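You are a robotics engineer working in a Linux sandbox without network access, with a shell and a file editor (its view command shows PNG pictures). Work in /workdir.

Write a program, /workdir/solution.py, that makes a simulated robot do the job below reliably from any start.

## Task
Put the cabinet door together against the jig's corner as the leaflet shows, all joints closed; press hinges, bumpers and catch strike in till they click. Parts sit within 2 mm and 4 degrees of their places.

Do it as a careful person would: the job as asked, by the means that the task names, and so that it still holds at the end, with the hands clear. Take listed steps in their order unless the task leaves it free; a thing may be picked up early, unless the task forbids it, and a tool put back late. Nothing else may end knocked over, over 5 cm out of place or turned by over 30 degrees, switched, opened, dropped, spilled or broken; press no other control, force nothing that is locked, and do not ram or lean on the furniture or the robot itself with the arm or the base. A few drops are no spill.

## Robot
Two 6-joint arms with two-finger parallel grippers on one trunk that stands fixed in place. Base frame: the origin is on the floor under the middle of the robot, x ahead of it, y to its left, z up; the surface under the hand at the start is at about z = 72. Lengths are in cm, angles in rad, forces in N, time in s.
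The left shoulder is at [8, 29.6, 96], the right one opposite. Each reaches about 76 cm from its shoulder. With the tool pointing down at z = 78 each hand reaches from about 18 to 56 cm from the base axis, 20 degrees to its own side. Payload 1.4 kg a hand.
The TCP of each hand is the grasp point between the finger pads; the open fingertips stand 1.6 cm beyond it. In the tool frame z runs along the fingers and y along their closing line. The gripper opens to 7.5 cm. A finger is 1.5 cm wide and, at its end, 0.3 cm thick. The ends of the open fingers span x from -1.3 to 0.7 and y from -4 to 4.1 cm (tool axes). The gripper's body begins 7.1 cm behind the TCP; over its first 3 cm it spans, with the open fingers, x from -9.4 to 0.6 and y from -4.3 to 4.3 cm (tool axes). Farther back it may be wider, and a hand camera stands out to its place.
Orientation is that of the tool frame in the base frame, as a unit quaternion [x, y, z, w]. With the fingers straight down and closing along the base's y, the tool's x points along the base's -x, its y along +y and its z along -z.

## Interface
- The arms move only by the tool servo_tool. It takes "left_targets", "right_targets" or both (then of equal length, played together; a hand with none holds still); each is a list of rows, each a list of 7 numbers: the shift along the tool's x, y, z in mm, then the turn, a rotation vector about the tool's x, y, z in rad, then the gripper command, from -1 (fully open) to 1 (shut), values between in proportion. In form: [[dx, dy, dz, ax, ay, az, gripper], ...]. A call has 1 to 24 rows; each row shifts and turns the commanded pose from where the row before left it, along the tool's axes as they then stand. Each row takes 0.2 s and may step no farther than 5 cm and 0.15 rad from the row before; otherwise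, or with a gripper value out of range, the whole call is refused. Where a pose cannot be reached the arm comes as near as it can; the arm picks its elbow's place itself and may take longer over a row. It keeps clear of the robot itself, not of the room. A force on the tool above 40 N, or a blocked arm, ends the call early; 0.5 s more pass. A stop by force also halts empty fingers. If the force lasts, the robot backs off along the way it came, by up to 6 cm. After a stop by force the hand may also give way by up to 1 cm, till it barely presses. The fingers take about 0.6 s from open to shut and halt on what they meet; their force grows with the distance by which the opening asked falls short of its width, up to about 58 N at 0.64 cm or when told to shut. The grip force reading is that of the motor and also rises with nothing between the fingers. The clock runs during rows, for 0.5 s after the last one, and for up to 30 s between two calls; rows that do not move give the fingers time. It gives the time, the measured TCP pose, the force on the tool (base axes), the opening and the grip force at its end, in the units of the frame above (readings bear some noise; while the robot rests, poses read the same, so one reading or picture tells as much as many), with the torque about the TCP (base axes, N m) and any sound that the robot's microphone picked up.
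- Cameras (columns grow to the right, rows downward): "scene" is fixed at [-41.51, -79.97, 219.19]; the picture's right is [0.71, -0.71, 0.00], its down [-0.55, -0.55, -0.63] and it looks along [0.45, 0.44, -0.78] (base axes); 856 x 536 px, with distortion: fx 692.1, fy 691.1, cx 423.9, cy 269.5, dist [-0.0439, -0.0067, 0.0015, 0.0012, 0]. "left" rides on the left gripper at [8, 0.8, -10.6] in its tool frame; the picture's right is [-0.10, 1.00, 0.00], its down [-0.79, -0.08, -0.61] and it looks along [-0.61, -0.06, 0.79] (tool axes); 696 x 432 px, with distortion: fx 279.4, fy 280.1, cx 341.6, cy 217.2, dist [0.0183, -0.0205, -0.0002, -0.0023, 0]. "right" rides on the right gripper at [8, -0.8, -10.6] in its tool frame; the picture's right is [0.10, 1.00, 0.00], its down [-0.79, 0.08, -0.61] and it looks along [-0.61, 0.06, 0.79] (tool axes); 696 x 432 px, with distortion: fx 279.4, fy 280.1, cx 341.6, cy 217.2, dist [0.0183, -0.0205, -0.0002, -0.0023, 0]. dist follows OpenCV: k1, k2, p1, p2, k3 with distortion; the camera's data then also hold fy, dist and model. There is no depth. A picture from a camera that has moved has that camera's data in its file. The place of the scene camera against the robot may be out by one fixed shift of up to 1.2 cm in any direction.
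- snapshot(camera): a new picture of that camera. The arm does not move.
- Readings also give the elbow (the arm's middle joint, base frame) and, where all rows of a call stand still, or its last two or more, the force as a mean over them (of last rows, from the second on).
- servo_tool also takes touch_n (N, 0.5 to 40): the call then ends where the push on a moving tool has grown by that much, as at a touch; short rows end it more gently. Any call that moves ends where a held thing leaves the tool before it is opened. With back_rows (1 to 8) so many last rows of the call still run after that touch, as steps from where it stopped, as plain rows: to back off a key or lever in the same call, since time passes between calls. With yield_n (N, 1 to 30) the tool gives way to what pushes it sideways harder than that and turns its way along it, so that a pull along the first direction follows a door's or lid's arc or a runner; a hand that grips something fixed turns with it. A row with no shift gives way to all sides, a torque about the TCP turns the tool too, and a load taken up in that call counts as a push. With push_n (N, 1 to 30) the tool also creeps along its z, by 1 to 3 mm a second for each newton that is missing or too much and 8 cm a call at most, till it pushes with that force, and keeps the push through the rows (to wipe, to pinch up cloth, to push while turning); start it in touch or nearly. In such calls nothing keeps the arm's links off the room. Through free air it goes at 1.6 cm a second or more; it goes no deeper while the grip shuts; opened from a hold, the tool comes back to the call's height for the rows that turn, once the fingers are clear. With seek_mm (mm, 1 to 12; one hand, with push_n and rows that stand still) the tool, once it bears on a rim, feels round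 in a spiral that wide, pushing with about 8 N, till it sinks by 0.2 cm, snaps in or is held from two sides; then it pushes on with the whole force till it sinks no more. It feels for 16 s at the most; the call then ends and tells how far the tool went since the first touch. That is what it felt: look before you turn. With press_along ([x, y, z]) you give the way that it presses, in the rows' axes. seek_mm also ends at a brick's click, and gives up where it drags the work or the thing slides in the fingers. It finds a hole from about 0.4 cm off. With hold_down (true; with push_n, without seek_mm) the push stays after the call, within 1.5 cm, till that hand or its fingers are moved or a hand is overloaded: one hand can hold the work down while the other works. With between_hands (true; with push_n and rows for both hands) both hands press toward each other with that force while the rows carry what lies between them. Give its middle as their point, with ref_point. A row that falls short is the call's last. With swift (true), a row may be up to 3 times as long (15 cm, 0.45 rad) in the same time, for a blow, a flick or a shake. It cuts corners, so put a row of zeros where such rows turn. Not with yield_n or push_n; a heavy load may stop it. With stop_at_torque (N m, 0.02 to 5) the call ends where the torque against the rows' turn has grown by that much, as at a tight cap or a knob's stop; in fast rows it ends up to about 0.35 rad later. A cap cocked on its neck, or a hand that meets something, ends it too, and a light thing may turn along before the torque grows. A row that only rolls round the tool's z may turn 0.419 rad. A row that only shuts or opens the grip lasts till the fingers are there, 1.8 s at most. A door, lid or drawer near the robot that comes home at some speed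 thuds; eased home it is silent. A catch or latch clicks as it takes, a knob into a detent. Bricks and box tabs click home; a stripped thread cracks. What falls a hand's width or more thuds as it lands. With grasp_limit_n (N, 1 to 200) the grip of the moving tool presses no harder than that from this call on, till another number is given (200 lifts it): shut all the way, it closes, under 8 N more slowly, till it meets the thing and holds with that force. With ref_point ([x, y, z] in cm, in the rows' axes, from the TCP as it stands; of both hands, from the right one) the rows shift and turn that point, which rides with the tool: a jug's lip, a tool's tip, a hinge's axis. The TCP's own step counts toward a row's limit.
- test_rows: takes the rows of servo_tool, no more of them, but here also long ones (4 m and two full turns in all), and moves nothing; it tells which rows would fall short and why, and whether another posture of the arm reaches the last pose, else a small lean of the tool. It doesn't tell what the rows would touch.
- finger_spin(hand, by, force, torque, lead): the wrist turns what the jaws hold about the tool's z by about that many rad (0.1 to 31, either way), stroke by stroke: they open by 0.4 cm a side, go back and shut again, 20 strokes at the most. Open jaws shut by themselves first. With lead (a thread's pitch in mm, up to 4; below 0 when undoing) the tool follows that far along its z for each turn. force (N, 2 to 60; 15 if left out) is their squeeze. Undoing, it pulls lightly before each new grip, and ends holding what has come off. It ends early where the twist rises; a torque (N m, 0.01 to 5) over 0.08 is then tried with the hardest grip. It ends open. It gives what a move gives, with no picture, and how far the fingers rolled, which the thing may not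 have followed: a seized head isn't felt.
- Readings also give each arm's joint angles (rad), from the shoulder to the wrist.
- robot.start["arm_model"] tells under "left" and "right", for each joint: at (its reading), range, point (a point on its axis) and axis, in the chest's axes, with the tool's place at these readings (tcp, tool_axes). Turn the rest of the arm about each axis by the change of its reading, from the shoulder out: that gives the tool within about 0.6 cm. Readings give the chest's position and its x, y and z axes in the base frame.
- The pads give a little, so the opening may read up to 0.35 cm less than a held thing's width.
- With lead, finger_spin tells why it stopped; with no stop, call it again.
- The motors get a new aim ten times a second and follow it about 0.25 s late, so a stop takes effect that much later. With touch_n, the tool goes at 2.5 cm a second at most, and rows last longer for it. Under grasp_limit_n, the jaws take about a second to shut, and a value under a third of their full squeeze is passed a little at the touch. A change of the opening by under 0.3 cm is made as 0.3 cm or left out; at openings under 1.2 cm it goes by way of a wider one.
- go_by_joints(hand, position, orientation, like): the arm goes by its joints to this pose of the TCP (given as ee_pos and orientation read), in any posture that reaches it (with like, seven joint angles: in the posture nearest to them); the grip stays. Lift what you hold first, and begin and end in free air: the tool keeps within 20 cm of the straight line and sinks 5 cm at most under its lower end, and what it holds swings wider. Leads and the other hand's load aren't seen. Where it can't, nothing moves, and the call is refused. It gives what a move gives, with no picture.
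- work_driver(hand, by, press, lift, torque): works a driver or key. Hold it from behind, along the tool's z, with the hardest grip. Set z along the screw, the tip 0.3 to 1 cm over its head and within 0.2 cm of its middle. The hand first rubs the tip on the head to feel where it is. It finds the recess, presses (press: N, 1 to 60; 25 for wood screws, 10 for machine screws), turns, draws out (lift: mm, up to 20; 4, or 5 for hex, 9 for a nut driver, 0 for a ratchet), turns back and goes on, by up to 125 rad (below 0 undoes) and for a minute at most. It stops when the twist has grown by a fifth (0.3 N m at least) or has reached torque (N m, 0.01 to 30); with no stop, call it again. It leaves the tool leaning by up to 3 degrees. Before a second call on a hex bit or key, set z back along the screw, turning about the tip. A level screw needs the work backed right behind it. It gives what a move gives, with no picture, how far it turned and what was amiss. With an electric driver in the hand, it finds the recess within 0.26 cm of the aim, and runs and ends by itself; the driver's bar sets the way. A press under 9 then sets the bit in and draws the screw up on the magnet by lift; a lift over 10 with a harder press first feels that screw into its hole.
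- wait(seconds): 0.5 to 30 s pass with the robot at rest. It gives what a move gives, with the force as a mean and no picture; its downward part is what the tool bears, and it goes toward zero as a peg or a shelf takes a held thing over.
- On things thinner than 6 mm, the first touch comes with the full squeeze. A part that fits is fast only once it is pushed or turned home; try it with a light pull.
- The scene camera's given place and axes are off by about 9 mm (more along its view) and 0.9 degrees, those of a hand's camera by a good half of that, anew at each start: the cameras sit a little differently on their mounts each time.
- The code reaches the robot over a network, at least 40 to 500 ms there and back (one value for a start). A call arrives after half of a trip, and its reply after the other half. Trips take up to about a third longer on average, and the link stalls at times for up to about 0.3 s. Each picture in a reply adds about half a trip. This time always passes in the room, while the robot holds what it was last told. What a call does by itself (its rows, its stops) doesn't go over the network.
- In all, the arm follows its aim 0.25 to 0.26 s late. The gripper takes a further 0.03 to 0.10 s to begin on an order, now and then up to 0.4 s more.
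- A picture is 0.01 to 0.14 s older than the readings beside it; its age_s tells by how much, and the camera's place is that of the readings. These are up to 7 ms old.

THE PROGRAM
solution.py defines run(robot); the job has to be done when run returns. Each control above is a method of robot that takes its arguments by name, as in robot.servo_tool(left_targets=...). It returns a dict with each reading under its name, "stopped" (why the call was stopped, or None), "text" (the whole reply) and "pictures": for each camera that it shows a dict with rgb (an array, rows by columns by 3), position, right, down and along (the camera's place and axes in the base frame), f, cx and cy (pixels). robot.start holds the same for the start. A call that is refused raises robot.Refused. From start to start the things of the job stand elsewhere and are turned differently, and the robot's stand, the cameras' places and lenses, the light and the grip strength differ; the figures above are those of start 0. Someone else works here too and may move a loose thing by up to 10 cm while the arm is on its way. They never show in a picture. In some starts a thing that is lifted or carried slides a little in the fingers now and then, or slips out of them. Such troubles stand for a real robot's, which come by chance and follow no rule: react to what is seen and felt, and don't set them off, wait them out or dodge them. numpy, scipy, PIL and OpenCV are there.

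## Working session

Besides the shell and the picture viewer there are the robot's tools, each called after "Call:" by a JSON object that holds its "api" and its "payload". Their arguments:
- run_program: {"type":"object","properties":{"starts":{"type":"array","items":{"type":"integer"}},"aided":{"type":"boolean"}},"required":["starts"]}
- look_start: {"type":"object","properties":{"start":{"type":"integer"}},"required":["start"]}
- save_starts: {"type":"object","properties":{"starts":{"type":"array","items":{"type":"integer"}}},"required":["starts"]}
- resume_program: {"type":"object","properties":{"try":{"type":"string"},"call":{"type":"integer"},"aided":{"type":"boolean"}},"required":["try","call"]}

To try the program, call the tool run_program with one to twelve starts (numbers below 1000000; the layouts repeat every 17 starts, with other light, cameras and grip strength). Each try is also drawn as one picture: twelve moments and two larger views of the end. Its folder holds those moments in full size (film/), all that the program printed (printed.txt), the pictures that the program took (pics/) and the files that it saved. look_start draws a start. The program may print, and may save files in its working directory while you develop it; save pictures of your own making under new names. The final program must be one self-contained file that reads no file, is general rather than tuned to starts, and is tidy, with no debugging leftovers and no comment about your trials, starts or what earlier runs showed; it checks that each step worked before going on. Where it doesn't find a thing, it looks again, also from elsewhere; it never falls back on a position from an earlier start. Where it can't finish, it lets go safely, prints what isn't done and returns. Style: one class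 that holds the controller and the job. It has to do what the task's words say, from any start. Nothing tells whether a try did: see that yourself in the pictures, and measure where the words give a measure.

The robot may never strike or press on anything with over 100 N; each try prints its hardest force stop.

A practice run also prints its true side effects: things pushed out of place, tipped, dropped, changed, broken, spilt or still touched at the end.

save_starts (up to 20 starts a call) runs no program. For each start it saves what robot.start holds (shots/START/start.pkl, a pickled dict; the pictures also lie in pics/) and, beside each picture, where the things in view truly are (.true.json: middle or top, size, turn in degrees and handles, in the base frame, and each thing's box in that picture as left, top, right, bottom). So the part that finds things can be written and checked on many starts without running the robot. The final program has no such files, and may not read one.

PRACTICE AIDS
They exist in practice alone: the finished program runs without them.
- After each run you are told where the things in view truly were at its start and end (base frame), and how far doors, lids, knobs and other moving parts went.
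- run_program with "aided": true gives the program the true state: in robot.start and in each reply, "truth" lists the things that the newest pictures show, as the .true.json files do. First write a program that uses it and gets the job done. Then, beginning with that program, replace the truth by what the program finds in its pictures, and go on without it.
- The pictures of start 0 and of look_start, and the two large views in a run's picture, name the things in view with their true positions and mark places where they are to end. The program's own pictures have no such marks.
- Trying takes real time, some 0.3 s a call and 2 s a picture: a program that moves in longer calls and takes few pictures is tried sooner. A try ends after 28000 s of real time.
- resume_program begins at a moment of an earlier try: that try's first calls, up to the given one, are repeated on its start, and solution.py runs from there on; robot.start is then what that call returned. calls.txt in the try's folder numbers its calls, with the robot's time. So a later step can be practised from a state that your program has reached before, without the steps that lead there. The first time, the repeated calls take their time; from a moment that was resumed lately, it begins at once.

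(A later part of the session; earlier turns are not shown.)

```bash
cd /workdir; sed -n 1,430p dev/src/60_handle.py
```

```text
    def survey(self):
        """Finds all parts and whatever is in the way, and lets the boards improve the calibration."""
        views = self.left.views + self.right.views
        leaflet = best_fit(LEAFLET, pose(grid([2], [-13, -11.5, -10], [BENCH])), views, loose(0.3, 0, 0, 1), 1)[0]
        self.things, self.wall = [thing_at(JIG, np.eye(4)), thing_at(LEAFLET, leaflet)], find_wall(views)
        self.anchors = self.things[:1]
        for kind in (*BOARDS, BLOCK):
            frame, score = self.spot(kind, views, BENCH_LOW, BENCH_HIGH, 3)[0]
            if score > 0.4:
                self.things.append(thing_at(kind, frame))
        for arm in self.arms:
            self.register(arm, [thing for thing in self.things[2:] if (thing.pose[1, 3] > 0) == (arm is self.left)])
        self.clutter = clutter(views, self.things, self.wall)
        views += self.sweep()
        for kind in (*BOARDS, *HARDWARE):
            if len(self.all(kind)) < (*BOARDS, *HARDWARE).count(kind):
                self.things.append(self.find(kind, views, BENCH_LOW, BENCH_HIGH) or self.search(kind))
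                self.clutter = clutter(views, self.things, self.wall)

    def others(self, *without):
        return [thing for thing in self.things if not any(thing is other for other in without)]

    def all(self, kind):
        return [thing for thing in self.things if thing.kind is kind]

    def sweep(self, distance=27):
        """Pictures of the whole bench from above."""
        return [view for spot in SWEEP for view in self.look(spot + np.zeros(3), distance)]

    def plain(self, kind, views, *without):
        """The views without the known things that could be taken for one of this kind."""
        alike = [thing for thing in self.others(*without) if thing.kind.colour in LOOK_ALIKE[kind.colour]]
        pieces = [piece for thing in alike for piece in placed(thing.kind, thing.pose)]
        pieces += FENCES + RACK if kind.colour == WOOD else wall_pieces(self.wall) if kind.colour != RUBBER else []
        return [masked(view, pieces) for view in views]

    def spot(self, kind, views, low, high, count):
        """Poses within these bounds at which the views seem to show a new thing of this kind, with their scores, the best first."""
        plain, fits = self.plain(kind, views), []
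        ground = self.heights(self.things[:2] if kind.rims is not None else [thing for thing in self.things if thing.kind.rims is not None])
        if kind is not HINGE:
            ground = np.where(self.clutter > 3.5, self.clutter, np.maximum(ground, 0.2 if kind is PLANK else BENCH))
        for guess in proposals(kind, plain, low, high, ground, count):
            if kind.rims is None:
                guesses = likely_poses(kind, plain, guess, 2.5 if kind is HINGE else 1)
            else:
                guesses = list(guess @ turned(Z, [0, 180][:2 // len(kind.turns)]))
                if self.step:  # once boards have been carried, one may have fallen onto something
                    guesses += [resting(kind, guess, self.heights(self.things)) for guess in guesses]
            fits.append(max((judged(kind, guess, views, plain) for guess in guesses), key=lambda fit: fit[1]))
        return sorted(fits, key=lambda fit: -fit[1])

    def find(self, kind, views, low, high, least=0.55):
        """A new thing of this kind within these bounds, or None. What the views leave in doubt gets a closer look."""
        best = None
        for frame, score in self.spot(kind, views, low, high, 4):
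            self.note("find", kind.name, round(score, 2), frame[:3, 3], frame[:3, 2])
            if 0.3 < score < 0.66 and least < 0.6:
                middle = apply(frame, [kind.middle])[0]
                frame, score = self.spot(kind, self.look(middle, viewing_distance(kind), 2), middle[:2] - 3, middle[:2] + 3, 1)[0]
                self.note(" close", round(score, 2), frame[:3, 3], frame[:3, 2])
            if score > least:
                best, least = thing_at(kind, frame), score
        return best

    def search(self, kind):
        for distance, least in ((32, 0.52), (24, 0.4)):
            thing = self.find(kind, self.sweep(distance), BENCH_LOW, BENCH_HIGH, least)
            if thing:
                return thing
        raise RuntimeError(f"no {kind.name} is seen")

    def find_again(self, thing):
        """Looks for a thing where it was last, then round there, then all over the bench."""
        kind, middle = thing.kind, apply(thing.pose, [thing.kind.middle])[0] * [1, 1, 0] + Z
        views = self.look(middle, viewing_distance(kind) + 2, 2)
        if kind.rims is None:
            frame, score = judged(kind, thing.pose, views, self.plain(kind, views, thing))
            self.note("again", kind.name, round(score, 2), frame[:3, 3])
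            if score > 0.64:
                thing.pose = frame
                return
        elif self.confirm(thing, views, least=0.75) and marks_seen(kind, thing.pose, views) > -0.15:
            return
        others = self.things = self.others(thing)
        try:
            low, high = np.maximum(middle[:2] - 13, BENCH_LOW), np.minimum(middle[:2] + 13, BENCH_HIGH)
            thing.pose = (self.find(kind, views, low, high) or self.search(kind)).pose
        finally:
            self.things = [*others, thing]

    # ------------------------------------------------------------ moving about and looking

    def heights(self, things):
        heights = np.full_like(self.clutter, BENCH)
        for thing in things:
            raise_map(heights, thing)
        return heights

    def relief(self, *without):
        """The height map of the bench, as grown() gives it, without these things and those in the hands."""
        return grown(np.maximum(self.clutter, self.heights(self.others(*without, self.left.held, self.right.held))))

    def travel(self, arm, goal):
        """Takes a hand through free air to a pose, with the other one out of its way."""
        other = self.right if arm is self.left else self.left
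        if not other.parked:
            self.park(other)
        self.go(arm, goal)

    def go(self, arm, goal):
        load = apply(inv(arm.grasp), outline(arm.held.kind)) if arm.held else None
        for _ in range(3):
            arm.trim = arm.trim / 2
            free = self.move((arm, *route(arm, self.relief(), goal, load)[1:]), pace=2.5 if arm.held else 4)
            self.check_hold(arm)
            if self.reply["stopped"]:
                raise RuntimeError(f"the {arm.hand} hand was {self.reply['stopped']}")
            if length(arm.tool[:3, 3] - goal[:3, 3]) > 1.5:
                self.rest(arm)
            if length(arm.tool[:3, 3] - goal[:3, 3]) <= 1.5:
                return
            self.note("OFF", twist_between(goal, arm.tool), free)
            if free:
                self.anchor(arm)
        raise RuntimeError(f"the {arm.hand} hand doesn't get where it is sent")

    def check_hold(self, arm):
        if arm.held and arm.opening < 0.5:
            raise RuntimeError(f"the {arm.held.kind.name} has slipped out")

    def look(self, point, distance, count=1):
        """Pictures of a point from about this distance, from as steeply above as can be, each from another side."""
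        relief, views = self.relief(), []
        attitudes, distances = np.tile(ATTITUDES, (2, 1, 1)), np.repeat([distance, distance + 7], len(ATTITUDES))
        stands = pose(point) @ attitudes @ pose(-np.array([8, 0, -10.6]) - np.outer(distances, SIGHT))
        sights = apply(attitudes, [SIGHT])[:, 0]
        rays_back = point + 0.5 * Z - sights[:, None] * np.arange(1, 12)[:, None]
        costs = 8 * (1 + sights[:, 2]) + distances / 3 + 3 * (under(relief, rays_back)[..., 0] > rays_back[..., 2]).any(1)
        costs = np.where(stands[:, 2, 3] > 6, costs, np.inf)
        costs = costs + [np.where(room(arm, relief, stands, arm.opening, in_flight=True) > 0.45, strain(arm, stands), np.inf)
                         for arm in self.arms]
        for _ in range(count):
            effort = [np.abs(joints_for(arm, stands) - arm.joints).max(1) / 2 + arm.parked for arm in self.arms]
            side, best = np.unravel_index((costs + effort).argmin(), costs.shape)
            if np.isinf(costs[side, best]):
                break
            self.travel(self.arms[side], stands[best])
            views.append(self.snapshot(self.arms[side]))
            costs += 6 * np.exp(-(length(sights - sights[best]) / 0.5) ** 2)
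        return views

    def refit(self, thing, views, freedom, reach=0.6, least=None):
        """The pose near a thing's own that new pictures show it at, or None if they don't show it with this least score."""
        kind = exposed(thing, self.relief(thing))
        if kind.rims is not None:
            hardware = [piece for other in self.things if other.kind.rims is None for piece in placed(other.kind, other.pose)]
            views = [masked(view, hardware) for view in views]
        plain = self.plain(kind, views, thing)
        frame, score, share = fitted(kind, thing.pose, views, plain, freedom, reach)
        if kind.rims is None and max(project(view, apply(frame, kind.points))[1].mean() for view in plain) < 0.4:
            score = max(score, share - 0.17)
        if kind.rims is not None and score < 0.6 and len(views) > 1:
            frame, score = max((frame, score), consensus(kind, frame, views, freedom), key=lambda fit: fit[1])
            self.note("  consensus %.2f>%.2f" % (share, score))
        if kind.rims is not None and score < 0.6 and not thing.home:
            # The board may have slid along itself or, as two views can tell, have come to lie on something.
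            slid = frame @ pose(np.outer([-1.8, -0.9, 0, 0.9, 1.8], kind.lengthwise))
            other, better = best_fit(kind, slid, views, np.r_[freedom, (len(views) > 1) * loose(0, 0.5, 5, 0)], reach)
            self.note("  slid %.2f>%.2f" % (score, better), twist_between(frame, other))
            if better > score + 0.15:
                frame, score = other, better
        self.note("  fit", thing.kind.name, round(score, 2), round(share, 2), twist_between(thing.pose, frame), frame[:3, 3])
        return frame if score > (least or (0.28 if kind.rims is None else 0.48)) else None

    def confirm(self, thing, views, freedom=None, **options):
        """Updates a thing's pose from new pictures; true if it is there."""
        if freedom is None:
            freedom = loose(0.6, 0, 0, 4 if thing.kind.rims is not None else 10 * (abs(thing.pose[2, 2]) < 0.9 or thing.kind is HINGE))
        frame = self.refit(thing, views, freedom, **options)
        if frame is not None:
            shift_to(thing, frame)
        return frame is not None

    def correction(self, view, spot):
        """The small move that puts a view right, by what it shows round a spot of the jig and of the boards fast in it."""
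        rims = []
        for thing in self.anchors:
            points, directions = np.moveaxis(exposed(thing, self.relief(thing)).rims, 1, 0)
            rims.append(np.stack([apply(thing.pose, points) - spot, directions @ thing.pose[:3, :3].T], 1))
        hiding = [piece for thing in self.others(*self.anchors) for piece in placed(thing.kind, thing.pose)]
        frame, share = fit_edges(SimpleNamespace(colour=WOOD, rims=np.concatenate(rims), lengthwise=0 * X), pose(spot), [masked(view, hiding)],
                                 loose(0.2, 0.25, 0.4, 0.4), 0.5)
        self.note("  anchor %.2f" % share, twist_between(pose(spot), frame) * np.repeat([1, 57], 3))
        return pose(spot) @ inv(frame) if share > 0.35 else np.eye(4)

    def gauge(self, thing, arm=None):
        """Measures where a board lies in the jig, from where this hand is or else from above."""
        def shown(views, reach, least):
            for view in views:
                view.pose = self.correction(view, thing.pose[:3, 3]) @ view.pose
            return self.confirm(thing, views, reach=reach, least=least)

        if not (arm and shown([self.snapshot(arm)], 0.6, 0.58) or shown(self.look(thing.pose[:3, 3], 24, 2), 1.2, 0.3 if thing.home else 0.42)):
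            raise RuntimeError(f"the {thing.kind.name} isn't where it was")
        if tilted(thing.pose):
            raise RuntimeError(f"the {thing.kind.name} doesn't lie flat")

    def note(self, *words):
        print(f"[{self.reply['time']:.0f}]", *words)

    # ------------------------------------------------------------ carrying

    def stages(self, thing, relief):
        """Poses at which the thing could be put down for a new grip: on flat, free places before the robot.

        Hardware stays off the jig, but it may wait on the finished door: a bumper on the planks, the rest on the rails.
        """
        kind, places = thing.kind, grid(np.arange(-24, 0, 2.5), np.arange(-55.4, 26, 2.3), [0])
        places[:, 2] = under(relief, places)[:, 0]
        places = places[under(relief, places)[:, 5] < places[:, 2] + 0.7]
        x, _, z = places.T
        on_door = self.all(CATCH_STILE)[0].home & (np.abs(x + 11.5) < 3) & (np.abs(z - (1.22 if kind is BUMPER else 1.9)) < 0.05)
        on_floor, chosen = np.isclose(z, BENCH, atol=0.01) | np.isclose(z, 0, atol=0.01), []
        for index, rest in enumerate(kind.rests[:2 if kind is BUMPER else None]):
            poses = pose(places)[:, None] @ turned(Z, np.arange(0, 360, 30)) @ rest
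            points, feet = apply(poses, outline(kind)), apply(rest, outline(kind))[:, 2] < 0.3
            ground = under(relief, points) - z[:, None, None, None]
            fits = on_floor[:, None] & (points[..., 0].min(-1) > -29) & (kind.rims is not None or ~near_jig(points, 2.5))
            fits |= on_door[:, None] & (index == 0)
            fits &= (ground[..., 3].max(-1) < 0.05) & (ground[..., feet, 0].min(-1) > -0.05)
            worth = np.where(fits.any(1), fits.mean(1), -9) - 0.02 * length(places - apply(base_of(self.left), [[37, 0, 72]]))
            for _ in range(5):
                best = worth.argmax()
                chosen.append(poses[best][fits[best]])
                worth[length(places - places[best]) < max(9, length(kind.points[:, :2]).max())] = -99
        return np.concatenate(chosen)

    def plan(self, thing, goals, penalties, aside=False, skews=(0,), spacing=7.5):
        """The first step of the cheapest way to one of the goals: the hand, its grasp and opening, and where to let go.

        A thing that is to go aside, or is taken askew by one of these angles about the vertical, is only laid down again.
        """
        kind, (grasps, costs, widths) = thing.kind, grasps_of(thing.kind, spacing)
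        relief, around = self.relief(thing), self.relief()
        turns, blind, (lie, sink) = kind.turns, 6 if kind is HINGE else 14, levelled(thing)
        goals, penalties = (goals[:, None] @ turns).reshape(-1, 4, 4), np.repeat(penalties, len(turns))
        failures = np.zeros((2, 1, len(grasps)))
        for step in thing.tried:
            unlike = length(twist_between(step.grasp, grasps) * np.repeat([0.7, 3], 3))
            failures[int(step.arm is self.right)] += 3 * np.exp(-unlike ** 2)

        def holding(frames, relief, spare, blindness=0):
            tools = frames[:, None] @ grasps
            efforts = np.full((2, *tools.shape[:2]), np.inf)
            for (arm, effort), width in itertools.product(zip(self.arms, efforts), np.unique(widths)):
                level = (widths == width) & (np.abs(tools[..., 2, 1]) < 0.3)
                effort[level] = awkwardness(arm, relief, tools[level], min(width + spare, FULL_OPENING))
            return efforts + blindness * (kind.rims is None) * (1 + tools[..., 2, :3] @ RAY) ** 2

        def taking(skew):
            pivot = pose(apply(thing.pose, [4.4 * Z if kind is HINGE else kind.middle])[0])
            starts = pivot @ turned(Z, skew) @ inv(pivot) @ lie @ turns
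            spares = np.array([0.6, 1.1, 1.9, 2.8]) + abs(skew) * length(kind.points).max() ** 0.5 / 42
            extra = 30 * (starts[:, None] @ grasps)[..., 2, 1] ** 2 + abs(skew) / 8 + costs + failures
            extra = np.where(np.isinf(holding(starts, relief, 0)) | (widths < 1.3) & (skew != 0), np.inf, extra)
            return np.stack([holding(starts, around, spare, blind) + extra for spare in spares], 1), starts, spares, skew

        takes, starts, spares, skew = min(map(taking, skews), key=lambda way: way[0].min())
        first = takes.min((1, 2))
        if np.isinf(first.min()):
            return None
        stops, remaining, holds = goals, penalties, holding(goals, relief, 0.35, 4)
        if kind.rims is None:
            holds += (12 if kind is HINGE else 24) * (1 + (goals[:, None] @ grasps)[..., 2, 2])
        if aside or skew or (first[:, None] + holds + remaining[:, None]).min() > 17:
            stages = self.stages(thing, relief)
            between_holds = holding(stages, relief, 1.1, 1)
            stops, holds = np.concatenate([goals, stages]), np.concatenate([holds, between_holds], 1)
            retakes = between_holds + blind * (kind.rims is None) * (1 + (stages[:, None] @ grasps)[..., 2, :3] @ RAY) ** 2 + costs + 8
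            remaining = np.r_[penalties, np.full(len(stages), np.inf)]
            for _ in range(3):
                remaining[len(goals):] = (retakes + (holds + remaining[:, None]).min(1)[:, None]).min((0, 2))
            remaining[:len(goals)] += np.inf if aside or skew else 0
            remaining[(skew != 0) & (np.abs(stops[:, 2, 2] - thing.pose[2, 2]) > 0.3)] = np.inf
        total = first[:, None] + holds + remaining[:, None]
        side, stop, grasp = np.unravel_index(total.argmin(), total.shape)
        spare, start = np.unravel_index(takes[side, :, :, grasp].argmin(), takes.shape[1:3])
        self.note("plan", kind.name, self.arms[side].hand[0], "%.1f = %.1f+%.1f+%.1f+%.1f" % (total.min(), first[side, grasp] - costs[grasp], costs[grasp], holds[side, stop, grasp], remaining[stop]), "GOAL" if stop < len(goals) else "stage", stops[stop][:3, 3].round(1), stops[stop][2, 2].round(1),
                  "z", (starts[start] @ grasps[grasp])[:3, 2].round(2), (stops[stop] @ grasps[grasp])[:3, 2].round(2), "cam", (starts[start] @ grasps[grasp])[2, 0].round(1), (stops[stop] @ grasps[grasp])[2, 0].round(1), "w", widths[grasp], spares[spare].round(1), "SKEW %d" % skew if skew else "")
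        if np.isinf(total.min()):
            return None
        return SimpleNamespace(thing=thing, arm=self.arms[side], grasp=grasps[grasp],
                               take=inv(thing.pose) @ pose(-sink * Z) @ starts[start] @ grasps[grasp],
                               width=widths[grasp], opening=widths[grasp] + spares[spare],
                               askew=skew != 0, release=stops[stop], last=stop < len(goals), cost=total.min())

    def descend(self, arm, goal, height):
        """Brings the tool straight down to the goal, correcting it at this height; returns how far off it stays."""
        self.move((arm, pose(height * Z) @ goal), pace=1)
        self.settle(arm, pose(height * Z) @ goal)
        self.move((arm, goal), pace=0.4)
        return length(arm.tool[:3, 3] - goal[:3, 3])

    def hover(self, arm, tool, height):
        """The pose this high over another, or as high as the arm gets."""
        poses = pose(np.linspace(height, 2, 8)[:, None] * Z) @ tool
        return poses[np.argmax(slack(joints_for(arm, poses)) > 0.04)]

    def touch(self, arm, tool):
        """Lowers the tool till it bears lightly on what it should meet at this pose; returns how much higher that is."""
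        self.descend(arm, pose(-0.6 * Z) @ tool, 1.3)
        if arm.tool[2, 3] < tool[2, 3] - 0.35:
            self.move((arm, pose(-1.1 * Z) @ tool), pace=0.4)
        return arm.tool[2, 3] - tool[2, 3]

    def relax(self, arm):
        """Takes the force off the tool where it is."""
        arm.lead = np.zeros(6)
        self.move((arm, arm.tool))

    def lift(self, arm, height):
        self.move((arm, self.hover(arm, arm.tool, height)), pace=1)

    def sight(self, thing, step):
        """Brings the hand over a thing and measures it; returns the last view, or None if the thing isn't there.

        A board is seen from higher up first, to have its ends in view; from close by its marks show which way round it lies.
        """
        arm, kind, tool = step.arm, thing.kind, thing.pose @ step.take
        height = max(5 + 2.5 * min(tool[2, 0], 0), top_of(thing) + 1 - tool[2, 3] - lowest(tool))
        for higher in [0] if kind.rims is None else [8, 0]:
            self.travel(arm, self.hover(arm, tool, height + higher))
            view = self.snapshot(arm)
            if not self.confirm(thing, [view], loose(0.6, 0.1, 2, 10) if kind is HINGE else None):
                return None
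        if not near_goal(thing) and marks_seen(kind, thing.pose, [view]) < -0.15:
            self.note("TURNED ROUND", kind.name)
            thing.pose = thing.pose @ turned(Z, 180)
        return view

    def pick(self, thing, step):
        """Takes a thing as planned; false if it lies too far from where the plan had it."""
        arm, before, kind, self.step = step.arm, thing.pose, thing.kind, step
        self.set_fingers(step.opening, arm)
        for looked in (False, True):
            view = self.sight(thing, step)
            if not view and not looked:
                self.find_again(thing)
            if length(twist_between(before, thing.pose) * [1, 1, 0, 2.5, 2.5, 2.5]) > 0.7:
                return False
            if view:
                break
        tool, heights = thing.pose @ step.take, apply(thing.pose, kind.points)[:, 2]
        tips = tool[2, 3] + lowest(tool)
        height = min(heights.max() - tips, 1.5) + 0.4
        if kind is BUMPER and tips < heights.min() + 0.6:
            self.descend(arm, tool, height)
            thing.pose = pose(self.touch(arm, pose((heights.min() - tips) * Z) @ tool) * Z) @ thing.pose
            self.note(" ground", thing.pose[2, 3] - before[2, 3])
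            self.confirm(thing, [self.snapshot(arm), *[view] * bool(view)], loose(0.4, 0.05, 0, 10 * (abs(thing.pose[2, 2]) < 0.9)))
            tool, height = thing.pose @ step.take, 0.6
        self.descend(arm, tool, height)
        trim = arm.trim
        if self.settle(arm, tool, 0.15) > (0.7 if tips < heights.min() + 0.7 else 0.5):
            raise RuntimeError(f"the fingers don't get round the {kind.name}")
        if arm.tool[2, 3] > tool[2, 3] + 0.2 and tips < heights.min() + 0.7:  # the fingertips stand on the ground
            tool, arm.trim = pose((arm.tool[2, 3] - tool[2, 3] - 0.1) * Z) @ tool, trim
            self.note(" stands", tool[2, 3] + lowest(tool) - tips)
            self.move((arm, pose(0.2 * Z) @ tool))
        off = inv(tool) @ arm.tool
        self.set_fingers(0, arm)
        self.note(" closed", arm.opening, twist_between(tool, arm.tool))
        excess = arm.opening + 0.1 - step.width
        if not (abs(excess) < 1 if step.askew else (-0.14 if step.width == 1.4 else -0.35) < excess < 0.35):
            self.set_fingers(step.opening, arm)
            raise RuntimeError(f"the fingers missed the {kind.name}")
        arm.held, arm.grasp, arm.origin = thing, step.grasp @ pose(off[:3, 3] * (X + Z), rotvec(off) * Y), tool @ inv(step.grasp)
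        if near_goal(thing):  # it has to come out of the grooves before it can rise
            out = pose(np.minimum((thing.goal - thing.pose)[:3, 3] - [1, 1.3, 0], 0) * (X + Y))
            arm.origin = out @ arm.origin
            self.move((arm, out @ arm.tool), pace=0.4)
        self.lift(arm, 4)
        self.check_grasp(arm)
        return True

    def check_grasp(self, arm):
        """Measures how the thing lies in the fingers. How far a small one is from the camera cannot be seen."""
        thing, zero = arm.held, np.zeros(3)
        size = length(thing.kind.points).max()
        pivot = 0.08 if size > 2 else 0.05 * (1 - (arm.grasp[2, :3] @ RAY) ** 2)
        freedom = np.array([[*0.3 * np.cross(Y, RAY), *zero], [*min(0.3, size / 50) * RAY, *zero], [*0.03 * Y, *zero],
                            [*zero, *0.005 * X], [*zero, *pivot * Y], [*zero, *0.005 * Z]]) @ np.kron(np.eye(2), arm.tool[:3, :3].T)
        freedom = freedom @ carried(apply(arm.tool, [Z])[0], thing.pose[:3, 3]).T
        found = self.confirm(thing, [self.snapshot(arm)], freedom, least=0.55 if thing.kind is HINGE else None)
        arm.grasp = inv(thing.pose) @ arm.tool
        self.note(" in hand", found, arm.opening, arm.grasp[:3, 3])
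        self.check_hold(arm)

    def release(self, arm):
        """Lets go of the held thing where it is, and lifts the hand clear."""
        self.relax(arm)
        thing, arm.held = arm.held, None
        self.set_fingers(arm.opening + 0.7, arm)
        self.lift(arm, np.clip(top_of(thing) - arm.tool[2, 3] + 3, 4, 6))

    def put(self, arm, place):
        thing = arm.held
        self.travel(arm, self.hover(arm, place @ arm.grasp, 3))
        self.check_grasp(arm)
        higher = self.touch(arm, place @ arm.grasp)
        self.note(" put", round(higher, 2), twist_between(place, thing.pose))
        self.release(arm)
        thing.pose = nudged(place, twist_between(place, thing.pose) * [1, 1, 0, 0, 0, 1])

    def fetch(self, thing, goals, penalties, aside=False):
        """Takes a thing in a grasp that gets it to one of the goals, putting it down on the way as needed."""
        for count in range(8):
            points = apply(thing.pose, thing.kind.points)
            thing.pose = pose(max(under(self.relief(thing), points)[:, 0].min() - points[:, 2].min(), 0) * Z) @ thing.pose
            step = self.plan(thing, goals, penalties, aside)
            if step is None and thing.kind.rims is None:
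                step = self.plan(thing, goals, penalties, aside, np.arange(-60, 61, 10), 3)
            if step is None:
                self.loosen(thing, goals, count + (3.5 if thing.kind is HINGE else 1.5))
            elif self.pick(thing, step):
                if step.last or aside:
                    return step
                self.put(step.arm, step.release)
```

```bash
cd /workdir; sed -n 430,900p dev/src/60_handle.py; cat dev/src/99_run.py
```

```text
                self.put(step.arm, step.release)
                if step.askew:
                    self.find_again(thing)
        raise RuntimeError(f"no hand gets the {thing.kind.name} to its place")

    def loosen(self, thing, goals, least):
        """Moves a thing that no hand can take to a goal, by at least this much, to the nearest place where one can."""
        kind, relief = thing.kind, self.relief(thing)
        grasps, costs, widths = grasps_of(kind, 7.5)
        shifts = np.multiply.outer(least + np.array([0, 1.5, 3.5, 6, 8.5]), apply(turned(Z, np.arange(0, 360, 22.5)), [X])).reshape(-1, 3)
        edge = apply(thing.pose, outline(kind))
        edge = edge[under(relief, edge)[:, 1] < edge[:, 2] + 0.5]
        swept = edge + np.multiply.outer(np.linspace(0.4, 1, 6), shifts)[:, :, None]
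        ground = under(relief, edge)[:, 0].max()
        shifts = shifts[(under(relief, swept)[..., 1].max((0, 2)) < ground + 0.05) & (swept[-1, :, :, 0].min(1) > -30)]
        tools, efforts = (thing.pose @ kind.turns)[:, None] @ grasps, []
        level = (np.abs(tools[..., 2, 1]) < 0.3) & (tools[..., 2, 2] < -0.4)
        for arm in self.arms:
            ends = awkwardness(arm, relief, (goals[:, None] @ kind.turns).reshape(-1, 1, 4, 4) @ grasps, widths[0] + 0.35)
            further = np.broadcast_to(costs + ends.min(0, initial=15), level.shape)[level]
            efforts.append(awkwardness(arm, relief, pose(shifts)[:, None] @ tools[level], widths[0] + 1.1) + further)
        efforts = np.min(efforts, (0, 2), initial=np.inf) + 0.6 * length(shifts)
        shifts = shifts[efforts.argsort()][:np.isfinite(efforts).sum()]
        self.note(" loosen", np.sort(efforts)[:6], shifts[:6, :2].round(1).tolist())
        if not len(shifts):
            raise RuntimeError(f"no hand gets at the {kind.name}")
        if kind.rims is None:
            self.shove(thing, shifts)
        else:
            self.drag(thing, shifts[0])
        self.find_again(thing)

    # ------------------------------------------------------------ hardware

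    def insert(self, step, stile, seat):
        """Feels the held part into its hole, a point in the stile's frame, by drawing it across toward the jig's corner.

        Where it catches, it is rocked in under a rising push.
        """
        arm, thing, before = step.arm, step.arm.held, self.clicks
        tip, upright = thing.kind.points[:, 2].min() * Z, pose(turn=rotvec(inv(stile.pose) @ step.release))
        above = self.hover(arm, step.release @ arm.grasp, 3)
        if stile.kind is CATCH_STILE:
            self.travel(arm, above)
            self.gauge(stile, arm)
        self.travel(arm, above)
        self.check_grasp(arm)
        closing = unit((step.release @ arm.grasp)[:3, 1] * (X + Y))
        way, side, _ = turned(Z, np.clip((np.degrees(np.arctan2(closing[0], -closing[1])) + 45) % 180 - 45, 15, 75))[:3, :3].T
        frame, aim = stile.pose, np.zeros(3)

        def tool_at(shift, turn=(0, 0, 0)):
            return pose(shift + aim) @ frame @ pose(seat, turn) @ upright @ pose(-tip) @ arm.grasp

        def offset():
            return apply(thing.pose, [tip])[0] - apply(frame, [seat])[0]

        def depth():
            return level - apply(thing.pose, [tip])[0, 2]

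        def rock_in():
            for push, turn in zip((3.5, 5, 6, 7, 7, 7, 7), np.radians([0 * Z, 5 * Z, -5 * Z, 3 * side, -3 * side, 3 * way, -3 * way])):
                if depth() > -0.42 * tip[2] or self.clicks > before or push > 6 and depth() < 0.12:
                    return
                self.move((arm, tool_at(offset() - aim - 0.5 * Z, turn)), pace=0.4, force=0.3 * way - push * Z)
                self.note(" wiggled", push, offset() @ np.array([way, side, Z]).T, "%.2f" % depth())

        self.touch(arm, tool_at(-0.9 * way))
        for attempt, aside in enumerate((0, 0, 0.12, -0.12, 0, 0.24, -0.24, 0.36, -0.36)):
            view = self.snapshot(arm)
            seen = self.refit(stile, [view], loose(0.4, 0.4, 0.5, 1))
            frame = frame if seen is None else seen
            if attempt == 0:
                thing.pose = pose(-offset()[2] * Z) @ thing.pose
                self.confirm(thing, [view], np.array([[*0.3 * np.cross(closing, Z), 0, 0, 0]]), reach=0.4)
                arm.grasp, level = inv(thing.pose) @ arm.tool, apply(thing.pose, [tip])[0, 2]
            start = aside * side - 0.35 * way
            self.note(" at", offset() @ np.array([way, side, Z]).T, "way", way, "turn", np.degrees(rotvec(thing.pose @ inv(frame @ upright))))
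            self.relax(arm)
            self.move((arm, pose(0.6 * Z) @ arm.tool, tool_at(start + 0.5 * (side + way) + 1.2 * Z), tool_at(start + 0.5 * Z),
                       tool_at(start - 0.15 * Z)), pace=0.4)
            self.note(" touched", aside, offset() @ np.array([way, side, Z]).T, "%.2f" % depth())
            self.move((arm, tool_at(start - 0.3 * Z)), force=0.7 * way - 2 * Z)
            for drag in (1.3, 2, 3):
                self.move((arm, tool_at(start + drag * 0.45 * way - 0.45 * Z)), pace=0.1, force=drag * way - 2 * Z)
                self.note(" swept", offset() @ np.array([way, side, Z]).T, "%.2f" % depth())
                if depth() > 0.12 or drag > 1.3 and offset() @ way < 0.5:
                    rock_in()
                if depth() > 0.12 or offset() @ way > 0.5:
                    break
            self.check_hold(arm)
            if depth() > (0.5 if thing.kind is HINGE else 0.26) or self.clicks > before:
                shift_to(stile, pose(np.minimum(offset(), 0) * (X + Y)) @ stile.pose)
                return
            aim -= 0.5 * (offset() @ side - aside) * side
        raise RuntimeError(f"the {thing.kind.name} doesn't go into its hole")

    def bear_down(self, arm, tool):
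        """Presses straight down at a pose, harder and harder till there is a click or the fingertips slip off.

        An arm that is long held far off its command counts as blocked, so the hardest push is a short one.
        A held part would slide in the fingers under that, so only bare fingertips give it.
        """
        before = self.clicks
        give = np.abs(bearing(arm, forward(arm.hand, joints_for(arm, tool)), Z) / STIFFNESS).max()
        for force in np.linspace(6, min(0.16 / give, 22 if arm.held else 30), 5):
            free = self.move((arm, tool), force=-force * Z)
            self.note(" press", round(force), twist_between(tool, arm.tool)[:3], self.reply[f"{arm.hand}_ft_force"])
            if self.clicks > before or not free or not arm.held and arm.tool[2, 3] < tool[2, 3] - 0.5:
                return
        if not arm.held:
            self.play((arm, reachable_steps(arm.command, self.commands(arm, np.array([tool, tool]), -48 * Z)[[-1] * 8])))
            self.note(" jab", twist_between(tool, arm.tool)[:3], self.reply[f"{arm.hand}_ft_force"])

    def fingertips_on(self, thing, spots, attitudes=ATTITUDES, opening=0):
        """The hand that can best bear down on each of these spots of a thing, and its pose with the fingertips at the origin."""
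        tips = apply(attitudes, finger_points(0, FINGER[:1], np.linspace(0, 1, 5)).reshape(-1, 3))
        weights = np.exp(-12 * (tips[..., 2:] - tips[..., 2:].min(1, keepdims=True)))
        pads = (tips * weights).sum(1) / weights.sum(1) * (X + Y) + np.outer(lowest(attitudes), Z)
        bases, relief = pose(-pads) @ attitudes, self.relief(thing)
        tools = pose(spots)[:, None] @ bases
        levers = length(apply(bases, [WRIST + LINKS[4]])[:, 0, :2])
        costs = [(awkwardness(arm, relief, tools, opening) + 9 * (room(arm, relief - 9, pose([-1, 0, -5]) @ tools, 0) < 0.3)).max(0)
                 + levers + 10 * attitudes[:, 2, 1] ** 2 + 3 * arm.parked + np.abs(joints_for(arm, tools[0]) - arm.joints).max(1)
                 for arm in self.arms]
        side, best = np.unravel_index(np.argmin(costs), np.shape(costs))
        self.note(" fingertips", side, attitudes[best][:3, 2].round(2), np.min(costs).round(1))
        if np.isinf(np.min(costs)):
            raise RuntimeError(f"no hand can bear down on the {thing.kind.name}")
        return self.arms[side], bases[best]

    def press(self, thing, stile, shifts):
        """Presses a piece of hardware with the fingertips, at these shifts from its middle, till it clicks.

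        They bear on its head, or on a hinge's plate either side of its arm.
        """
        if thing.kind is HINGE:
            top, attitudes, opening = [-0.6, 0, 0.4], aimed(0, 0, 0, *grid([0, 180], np.arange(-45, 61, 5)).T), 3.6
        else:
            top, attitudes, opening = (thing.kind.points[:, 2].max() + 0.2) * Z, ATTITUDES, 0
        before, spot = self.clicks, apply(thing.pose, [top])
        arm, base = self.fingertips_on(thing, spot, attitudes, opening)
        self.set_fingers(3.6, arm)
        above = self.hover(arm, pose(spot[0]) @ base, 3)
        self.travel(arm, above)
        view = self.snapshot(arm)
        seen = self.refit(stile, [view], loose(0.6, 0.4, 0, 2), 0.8)
        error = np.eye(4) if seen is None else seen @ inv(stile.pose)
        view.pose = pose(-0.1 * Z) @ inv(error) @ view.pose
        frame = self.refit(thing, [view], loose(0.15, 0.08, 0, 0))
        if frame is None:
            thing.home = self.refit(thing, self.look(spot[0], 20, 2), loose(0.4, 0.2, 0, 0), least=0.42) is not None
            if not thing.home:
                raise RuntimeError(f"the {thing.kind.name} isn't in its hole")
            frame = thing.pose
            self.travel(arm, above)
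        self.set_fingers(opening, arm)
        for tool in error @ pose(spot + shifts + 0.7 * (frame - thing.pose)[:3, 3] * (X + Y)) @ base:
            for _ in range(2):
                self.descend(arm, pose(-0.2 * Z) @ tool, 0.8)
                if length((arm.tool - tool)[:2] @ np.r_[FINGERTIP, 1]) < 0.15:
                    break
            self.bear_down(arm, pose(-0.3 * Z) @ tool)
            self.relax(arm)
            if self.clicks > before:
                break
        self.lift(arm, min(top_of(thing) - spot[0, 2] + 4, 8))

    def drag(self, thing, shift):
        """Draws a board over the bench with the fingertips pressed on its middle."""
        top = apply(thing.pose, [thing.kind.half[2] * Z + 0.8 * X * (thing.kind is CATCH_STILE)])[0]
        arm, base = self.fingertips_on(thing, [top, top + shift])
        self.set_fingers(0, arm)
        self.travel(arm, self.hover(arm, pose(top) @ base, 3))
        self.touch(arm, pose(top) @ base)
        start, way = arm.tool, unit(shift)
        self.move((arm, pose(-0.4 * Z) @ start), force=-6 * Z)
        for pull in (2, 3.5, 5):
            self.move((arm, pose(shift - 0.4 * Z) @ start), pace=0.5, force=pull * way - 6 * Z)
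            self.note(" dragged", shift, twist_between(start, arm.tool))
            if (arm.tool - start)[:3, 3] @ way > length(shift) - 0.3:
                break
        self.move((arm, pose(-0.2 * Z) @ arm.tool), force=-4 * Z)
        self.relax(arm)
        shift_to(thing, pose((arm.tool - start)[:3, 3] * (X + Y)) @ thing.pose)
        self.lift(arm, 4)

    def shove(self, thing, shifts):
        """Pushes a piece of hardware over the bench with the shut fingertips, by the first of these shifts that a hand can."""
        relief, around = self.relief(thing), self.relief()
        floor = apply(thing.pose, thing.kind.points)[:, 2].min() + 0.5
        tools = pose(np.outer(floor - lowest(ATTITUDES), Z) + (thing.pose[:3, 3] - apply(ATTITUDES, [FINGERTIP])[:, 0]) * (X + Y)) @ ATTITUDES
        places = grid([1.5, 2.25, 3], [0, -1.9, 1.9] if thing.kind is HINGE else [0])
        for shift in shifts[:12]:
            way = unit(shift)
            starts = pose(places @ [-way, np.cross(Z, way)])[:, None] @ tools
            ends = pose(shift + np.outer(places[:, 0] - 0.5, way))[:, None] @ starts
            costs = np.array([awkwardness(arm, around, starts, 0) for arm in self.arms]) + length(places)[:, None]
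            for arm, cost in zip(self.arms, costs):
                able = np.isfinite(cost)
                cost[able] += np.max([awkwardness(arm, relief, starts[able] + part * (ends - starts)[able], 0) for part in (0.3, 0.6, 1)], 0)
            if np.isfinite(costs.min()):
                side, *best = np.unravel_index(costs.argmin(), costs.shape)
                arm, start, end = self.arms[side], starts[tuple(best)], ends[tuple(best)]
                self.note(" shove", arm.hand, shift, costs.min().round(1), places[best[0]], start[:3, 2], start[:3, 0])
                self.set_fingers(0, arm)
                self.travel(arm, self.hover(arm, start, 5))
                self.descend(arm, start, 1)
                self.move((arm, end), pace=0.3)
                self.move((arm, pose(-0.4 * way) @ arm.tool), pace=1)
                self.lift(arm, 5)
                thing.pose = pose(shift) @ thing.pose
                return
        raise RuntimeError(f"no hand gets at the {thing.kind.name}")

    # ------------------------------------------------------------ pushing

    def behind(self, thing, way, travel):
        """Brings the shut fingertips down behind a board; returns the hand and the pose at which they would meet it."""
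        kind, relief, around = thing.kind, self.relief(thing), self.relief()
        along, side = np.round(way @ thing.pose[:3, :3]), np.cross(Z, way)
        piece = min(kind.pieces, key=lambda piece: (piece @ along).min())
        face = apply(thing.pose, [along * (piece @ along).min()])[0]
        floor = max(under(around, face - 0.7 * way)[0], 0) + 0.3
        tips = apply(ATTITUDES, gripper_points(0)[0][:176]) + np.outer(floor - lowest(ATTITUDES), Z)[:, None]
        ahead = np.where(tips[..., 2] < apply(thing.pose, piece)[:, 2].max() + 0.1, tips @ way, -9)
        lead, touching = ahead.max(1), ahead > ahead.max(1, keepdims=True) - 0.05
        middle = (tips @ side * touching).sum(1) / touching.sum(1)
        width = np.where(touching, tips @ side - middle[:, None], 0).max(1)
        overhang = lead - ahead.max(1, where=tips[..., 2] < floor + 0.4, initial=-9)
        asides = np.array([[0.3], [0.8]])
        tools = pose(face * (X + Y) - np.outer(lead, way) - np.outer(middle, side) + np.outer(floor - lowest(ATTITUDES), Z)
                     - asides[..., None] * (X + Y - np.abs(way))) @ ATTITUDES
        starts, ends = pose(-0.7 * way) @ tools, pose((travel - 0.8) * way) @ tools
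        costs = np.array([awkwardness(arm, around, starts, 0) + awkwardness(arm, relief, ends, 0, 1) + 2 * arm.parked
                          + np.abs(joints_for(arm, starts) - arm.joints).max(-1) / 2 for arm in self.arms])
        costs += 4 * (1 + ATTITUDES[:, 2, 2]) + 20 * overhang - width + asides
        hand, *best = np.unravel_index(costs.argmin(), costs.shape)
        if np.isinf(costs.min()):
            raise RuntimeError(f"no hand can push the {kind.name}")
        arm, tool = self.arms[hand], tools[tuple(best)]
        self.note(" push", kind.name, way, arm.hand, "cost", costs.min().round(1), "tool", tool[:3, 2], tool[:3, 0], "aside", best[0], "travel %.2f" % travel)
        self.set_fingers(0, arm)
        self.travel(arm, self.hover(arm, pose(-0.7 * way) @ tool, 3))
        self.descend(arm, pose(-0.7 * way) @ tool, 0.6)
        return arm, tool

    def push(self, thing, way, force):
        """Pushes a board along x or y to its goal: till it stands against this force, or with no force by sight."""
        start, travel = thing.pose, (thing.goal - thing.pose)[:3, 3] @ way
        if not force and travel < -0.2:
            return
        arm, tool = self.behind(thing, way, travel)
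        end = pose(travel * way) @ tool

        def short():
            return (end - arm.tool)[:3] @ np.r_[FINGERTIP, 1] @ way

        if force:
            self.move((arm, end), pace=0.5, force=way)
            self.move((arm, end), force=force * way)
            self.note(" pushed", twist_between(end, arm.tool))
        else:
            aim = pose(-0.45 * way) @ end
            self.move((arm, aim), pace=0.4)
            thing.pose = pose(max(travel - short(), 0) * way) @ start
            view, tip = self.snapshot(arm), apply(arm.tool, [FINGERTIP])[0]
            end = pose((0.05 + (tip - apply(self.correction(view, tip), [tip])[0]) @ way) * way) @ end
            while 0.04 < short() and (aim - end)[:3, 3] @ way < 1.5:
                aim = pose(np.clip(0.7 * short(), 0.06, 0.4) * way) @ aim
                self.move((arm, aim), pace=0.4)
                self.note("  short %.2f" % short(), twist_between(aim, arm.tool)[:3])
        shift_to(thing, pose(max(travel - max(short(), 0), 0) * way + way[0] * (thing.goal - start)[2, 3] * Z) @ start)
        met = short() > -0.6
        self.move((arm, pose(-0.5 * way) @ arm.tool), pace=1)
        self.lift(arm, 4)
        self.gauge(thing, arm if met else None)

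    # ------------------------------------------------------------ the steps of the job

    def let_go(self):
        """Frees the hands and lifts them; a held thing is laid down where it was taken from."""
        for arm in self.arms:
            if arm.held and arm.opening > 0.5 and not arm.held.home:
                self.relax(arm)
                self.lift(arm, 4)
                self.put(arm, arm.origin)
            elif arm.held:
                self.release(arm)
            elif arm.tool[2, 3] < 8:
                self.relax(arm)
                self.lift(arm, 4)

    def attempt(self, step, thing, *details):
        """Does a step with a thing. If it fails, the hands let go, the thing is looked for, and the step begins anew."""
        for count in range(6):
            try:
                if count:
                    self.let_go()
                    if thing.home:
                        return
                    self.find_again(thing)
                return step(thing, *details)
            except self.troubles as error:
                self.note("FAILED", repr(error))
                if self.step and self.step.thing is thing:
                    thing.tried.append(self.step)
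                if count == 5:
                    raise

    def choose(self, kind, goals):
        """Of the loose things of a kind, the one that lies on top and is the easiest to take to a goal."""
        def effort(thing):
            step = self.plan(thing, goals, np.zeros(len(goals)))
            return (step.cost if step else 99) - 30 * top_of(thing) * (kind is PLANK)

        things = [thing for thing in self.all(kind) if not thing.home]
        return min(things, key=effort) if len(things) > 1 else things[0]

    def put_aside(self, thing):
        """Takes a piece of hardware off the jig."""
        _, stile, seat = next(row for row in SEATS if row[0] is thing.kind)
        goal = next(row[1] for row in DOOR if row[0] is stile) @ pose([seat])
        step = self.fetch(thing, goal, np.zeros(1), aside=True)
        self.put(step.arm, step.release)

    def seated(self, thing):
        """Whether a board is in its place; if it doesn't seem so, it is measured again from above."""
        def within():
            self.note("SEATED", thing.kind.name, twist_between(thing.goal, thing.pose) * np.repeat([1, 57], 3))
            play = 0.5 if thing.kind is PLANK else 0.3
            return (np.abs(twist_between(thing.goal, thing.pose)) < [play, play, 0.3, 0.1, 0.1, 0.04]).all()

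        if not within():
            self.gauge(thing)
        return within()

    def fit_board(self, thing, offsets, pushes):
        """Lays a board into the jig and pushes it home."""
        goal = thing.goal
        off = min(length(twist_between(goal, frame) * np.repeat([1, 15], 3)) for frame in thing.pose @ thing.kind.turns)
        if off > length(offsets[0]) + 0.5 or tilted(thing.pose) or (thing.pose - goal)[2, 3] > offsets[0][2] + 0.45:
            step = self.fetch(thing, pose(offsets) @ goal, np.arange(len(offsets)))
            self.put(step.arm, step.release)
            self.gauge(thing, step.arm)
        thing.pose = min(thing.pose @ thing.kind.turns, key=lambda frame: length(rotvec(frame @ inv(goal))))
        for _ in range(2):
            for way, force in pushes:
                self.push(thing, way, force)
            if self.seated(thing):
                thing.pose, thing.home = goal, True
                return
        raise RuntimeError(f"the {thing.kind.name} doesn't go home")

    def mount(self, thing, stile, seat):
        """Puts a piece of hardware into its hole, unless it is there, and presses it till it clicks."""
        before = self.clicks
        try:
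            if not thing.home:
                step = self.fetch(thing, pose([[0, 0, 0 if thing.kind is HINGE else 0.4]]) @ stile.pose @ pose(seat), np.zeros(1))
                self.insert(step, stile, seat)
                thing.home = True
                if thing.kind is HINGE and self.clicks == before:
                    self.bear_down(step.arm, pose(-0.2 * Z) @ step.arm.tool)
                self.release(step.arm)
            thing.pose = stile.pose @ pose(seat)
            for shifts in PRESSES:
                if self.clicks <= before:
                    self.press(thing, stile, shifts)
        finally:
            if self.clicks > before:
                thing.home = thing.clicked = True

    def clear_jig(self):
        for thing in self.things[2:]:
            if thing.kind in HARDWARE and near_jig(apply(thing.pose, thing.kind.points), 0):
                self.attempt(self.put_aside, thing)

    def build(self):
        for kind, goal, offsets, pushes in DOOR[sum(thing.home for thing in self.things):]:
            thing = self.choose(kind, pose(offsets) @ goal)
            thing.goal = goal
            self.attempt(self.fit_board, thing, offsets, pushes)
            if len(self.anchors) < 3:
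                self.anchors.append(thing)
            self.checkpoint(f"b{sum(thing.home for thing in self.things)}")

    def fit_hardware(self):
        """Mounts all hardware. While a click is lacking, or one piece was heard to pop out, they are pressed again."""
        fittings = []
        for kind, stile, seat in SEATS[sum(len(thing.riders) for thing in self.things):]:
            stile = self.all(stile)[0]
            thing = self.choose(kind, stile.pose @ pose([seat]))
            fittings.append((thing, stile, np.array(seat)))
            self.attempt(self.mount, *fittings[-1])
            thing.pose = stile.pose @ pose(seat)
            stile.riders.append(thing)
            self.checkpoint(f"h{sum(len(thing.riders) for thing in self.things)}")
        for fitting in sorted(fittings, key=lambda fitting: fitting[0].clicked):
            if self.clicks < len(SEATS):
                self.attempt(self.mount, *fitting)

    def checkpoint(self, name):
        pass

    def close_up(self):
        """Pushes the frame together again, as fitting the hardware may have drawn it apart, and measures it."""
        hinge_stile, catch_stile = self.all(HINGE_STILE) + self.all(CATCH_STILE)
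        for _ in range(3):
            try:
                self.gauge(catch_stile)
                for stile, way in ((hinge_stile, Y), (catch_stile, Y), (catch_stile, X)):
                    self.push(stile, way, 5)
                rail = min(self.all(RAIL), key=lambda rail: rail.pose[1, 3])
                self.gauge(rail)
                if rail.pose[1, 3] < rail.goal[1, 3] - 0.15:
                    self.push(rail, Y, 0)
                if all(map(self.seated, (hinge_stile, rail, catch_stile))):
                    return
            except self.troubles as error:
                self.note("FAILED", repr(error))
                self.let_go()
        raise RuntimeError("the frame's joints don't stay closed")

    def park(self, arm):
        side = HANDS[arm.hand]
        self.go(arm, base_of(arm) @ aimed(26, 50 * side, 92, 35 * side))
        arm.parked = True

    def leave(self):
        """Frees the hands after a failure. What cannot be laid back is lowered onto whatever is under it."""
        with contextlib.suppress(*self.troubles):
            self.let_go()
        for arm in self.arms:
            with contextlib.suppress(*self.troubles):
                if arm.held:
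                    points = apply(arm.held.pose, outline(arm.held.kind))
                    self.touch(arm, pose((under(self.relief(), points)[:, 0] - points[:, 2]).max() * Z) @ arm.tool)
                    self.release(arm)

    def run(self):
        try:
            self.calibrate_cameras()
            self.calibrate_arms()
            self.survey()
            self.checkpoint("cal")
            self.clear_jig()
            self.checkpoint("clear")
            self.build()
            self.fit_hardware()
            self.close_up()
            if self.clicks < len(SEATS):
                raise RuntimeError("not all of the hardware was heard to click in")
            print("The door is together, and its hardware has clicked in.")
        except self.troubles as error:
            missing = [kind.name for kind in (*BOARDS, *HARDWARE)]
            for thing in self.things:
                if thing.clicked if thing.kind.rims is None else thing.home:
                    missing.remove(thing.kind.name)
            print(f"Not done: {error}. Still to be fitted: {', '.join(missing) or 'nothing'}.")
            self.checkpoint("x")
            self.leave()
        self.checkpoint("end")
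        for arm in self.arms:
            with contextlib.suppress(*self.troubles):
                self.park(arm)


def run(robot):
    DoorJob(robot).run()
```

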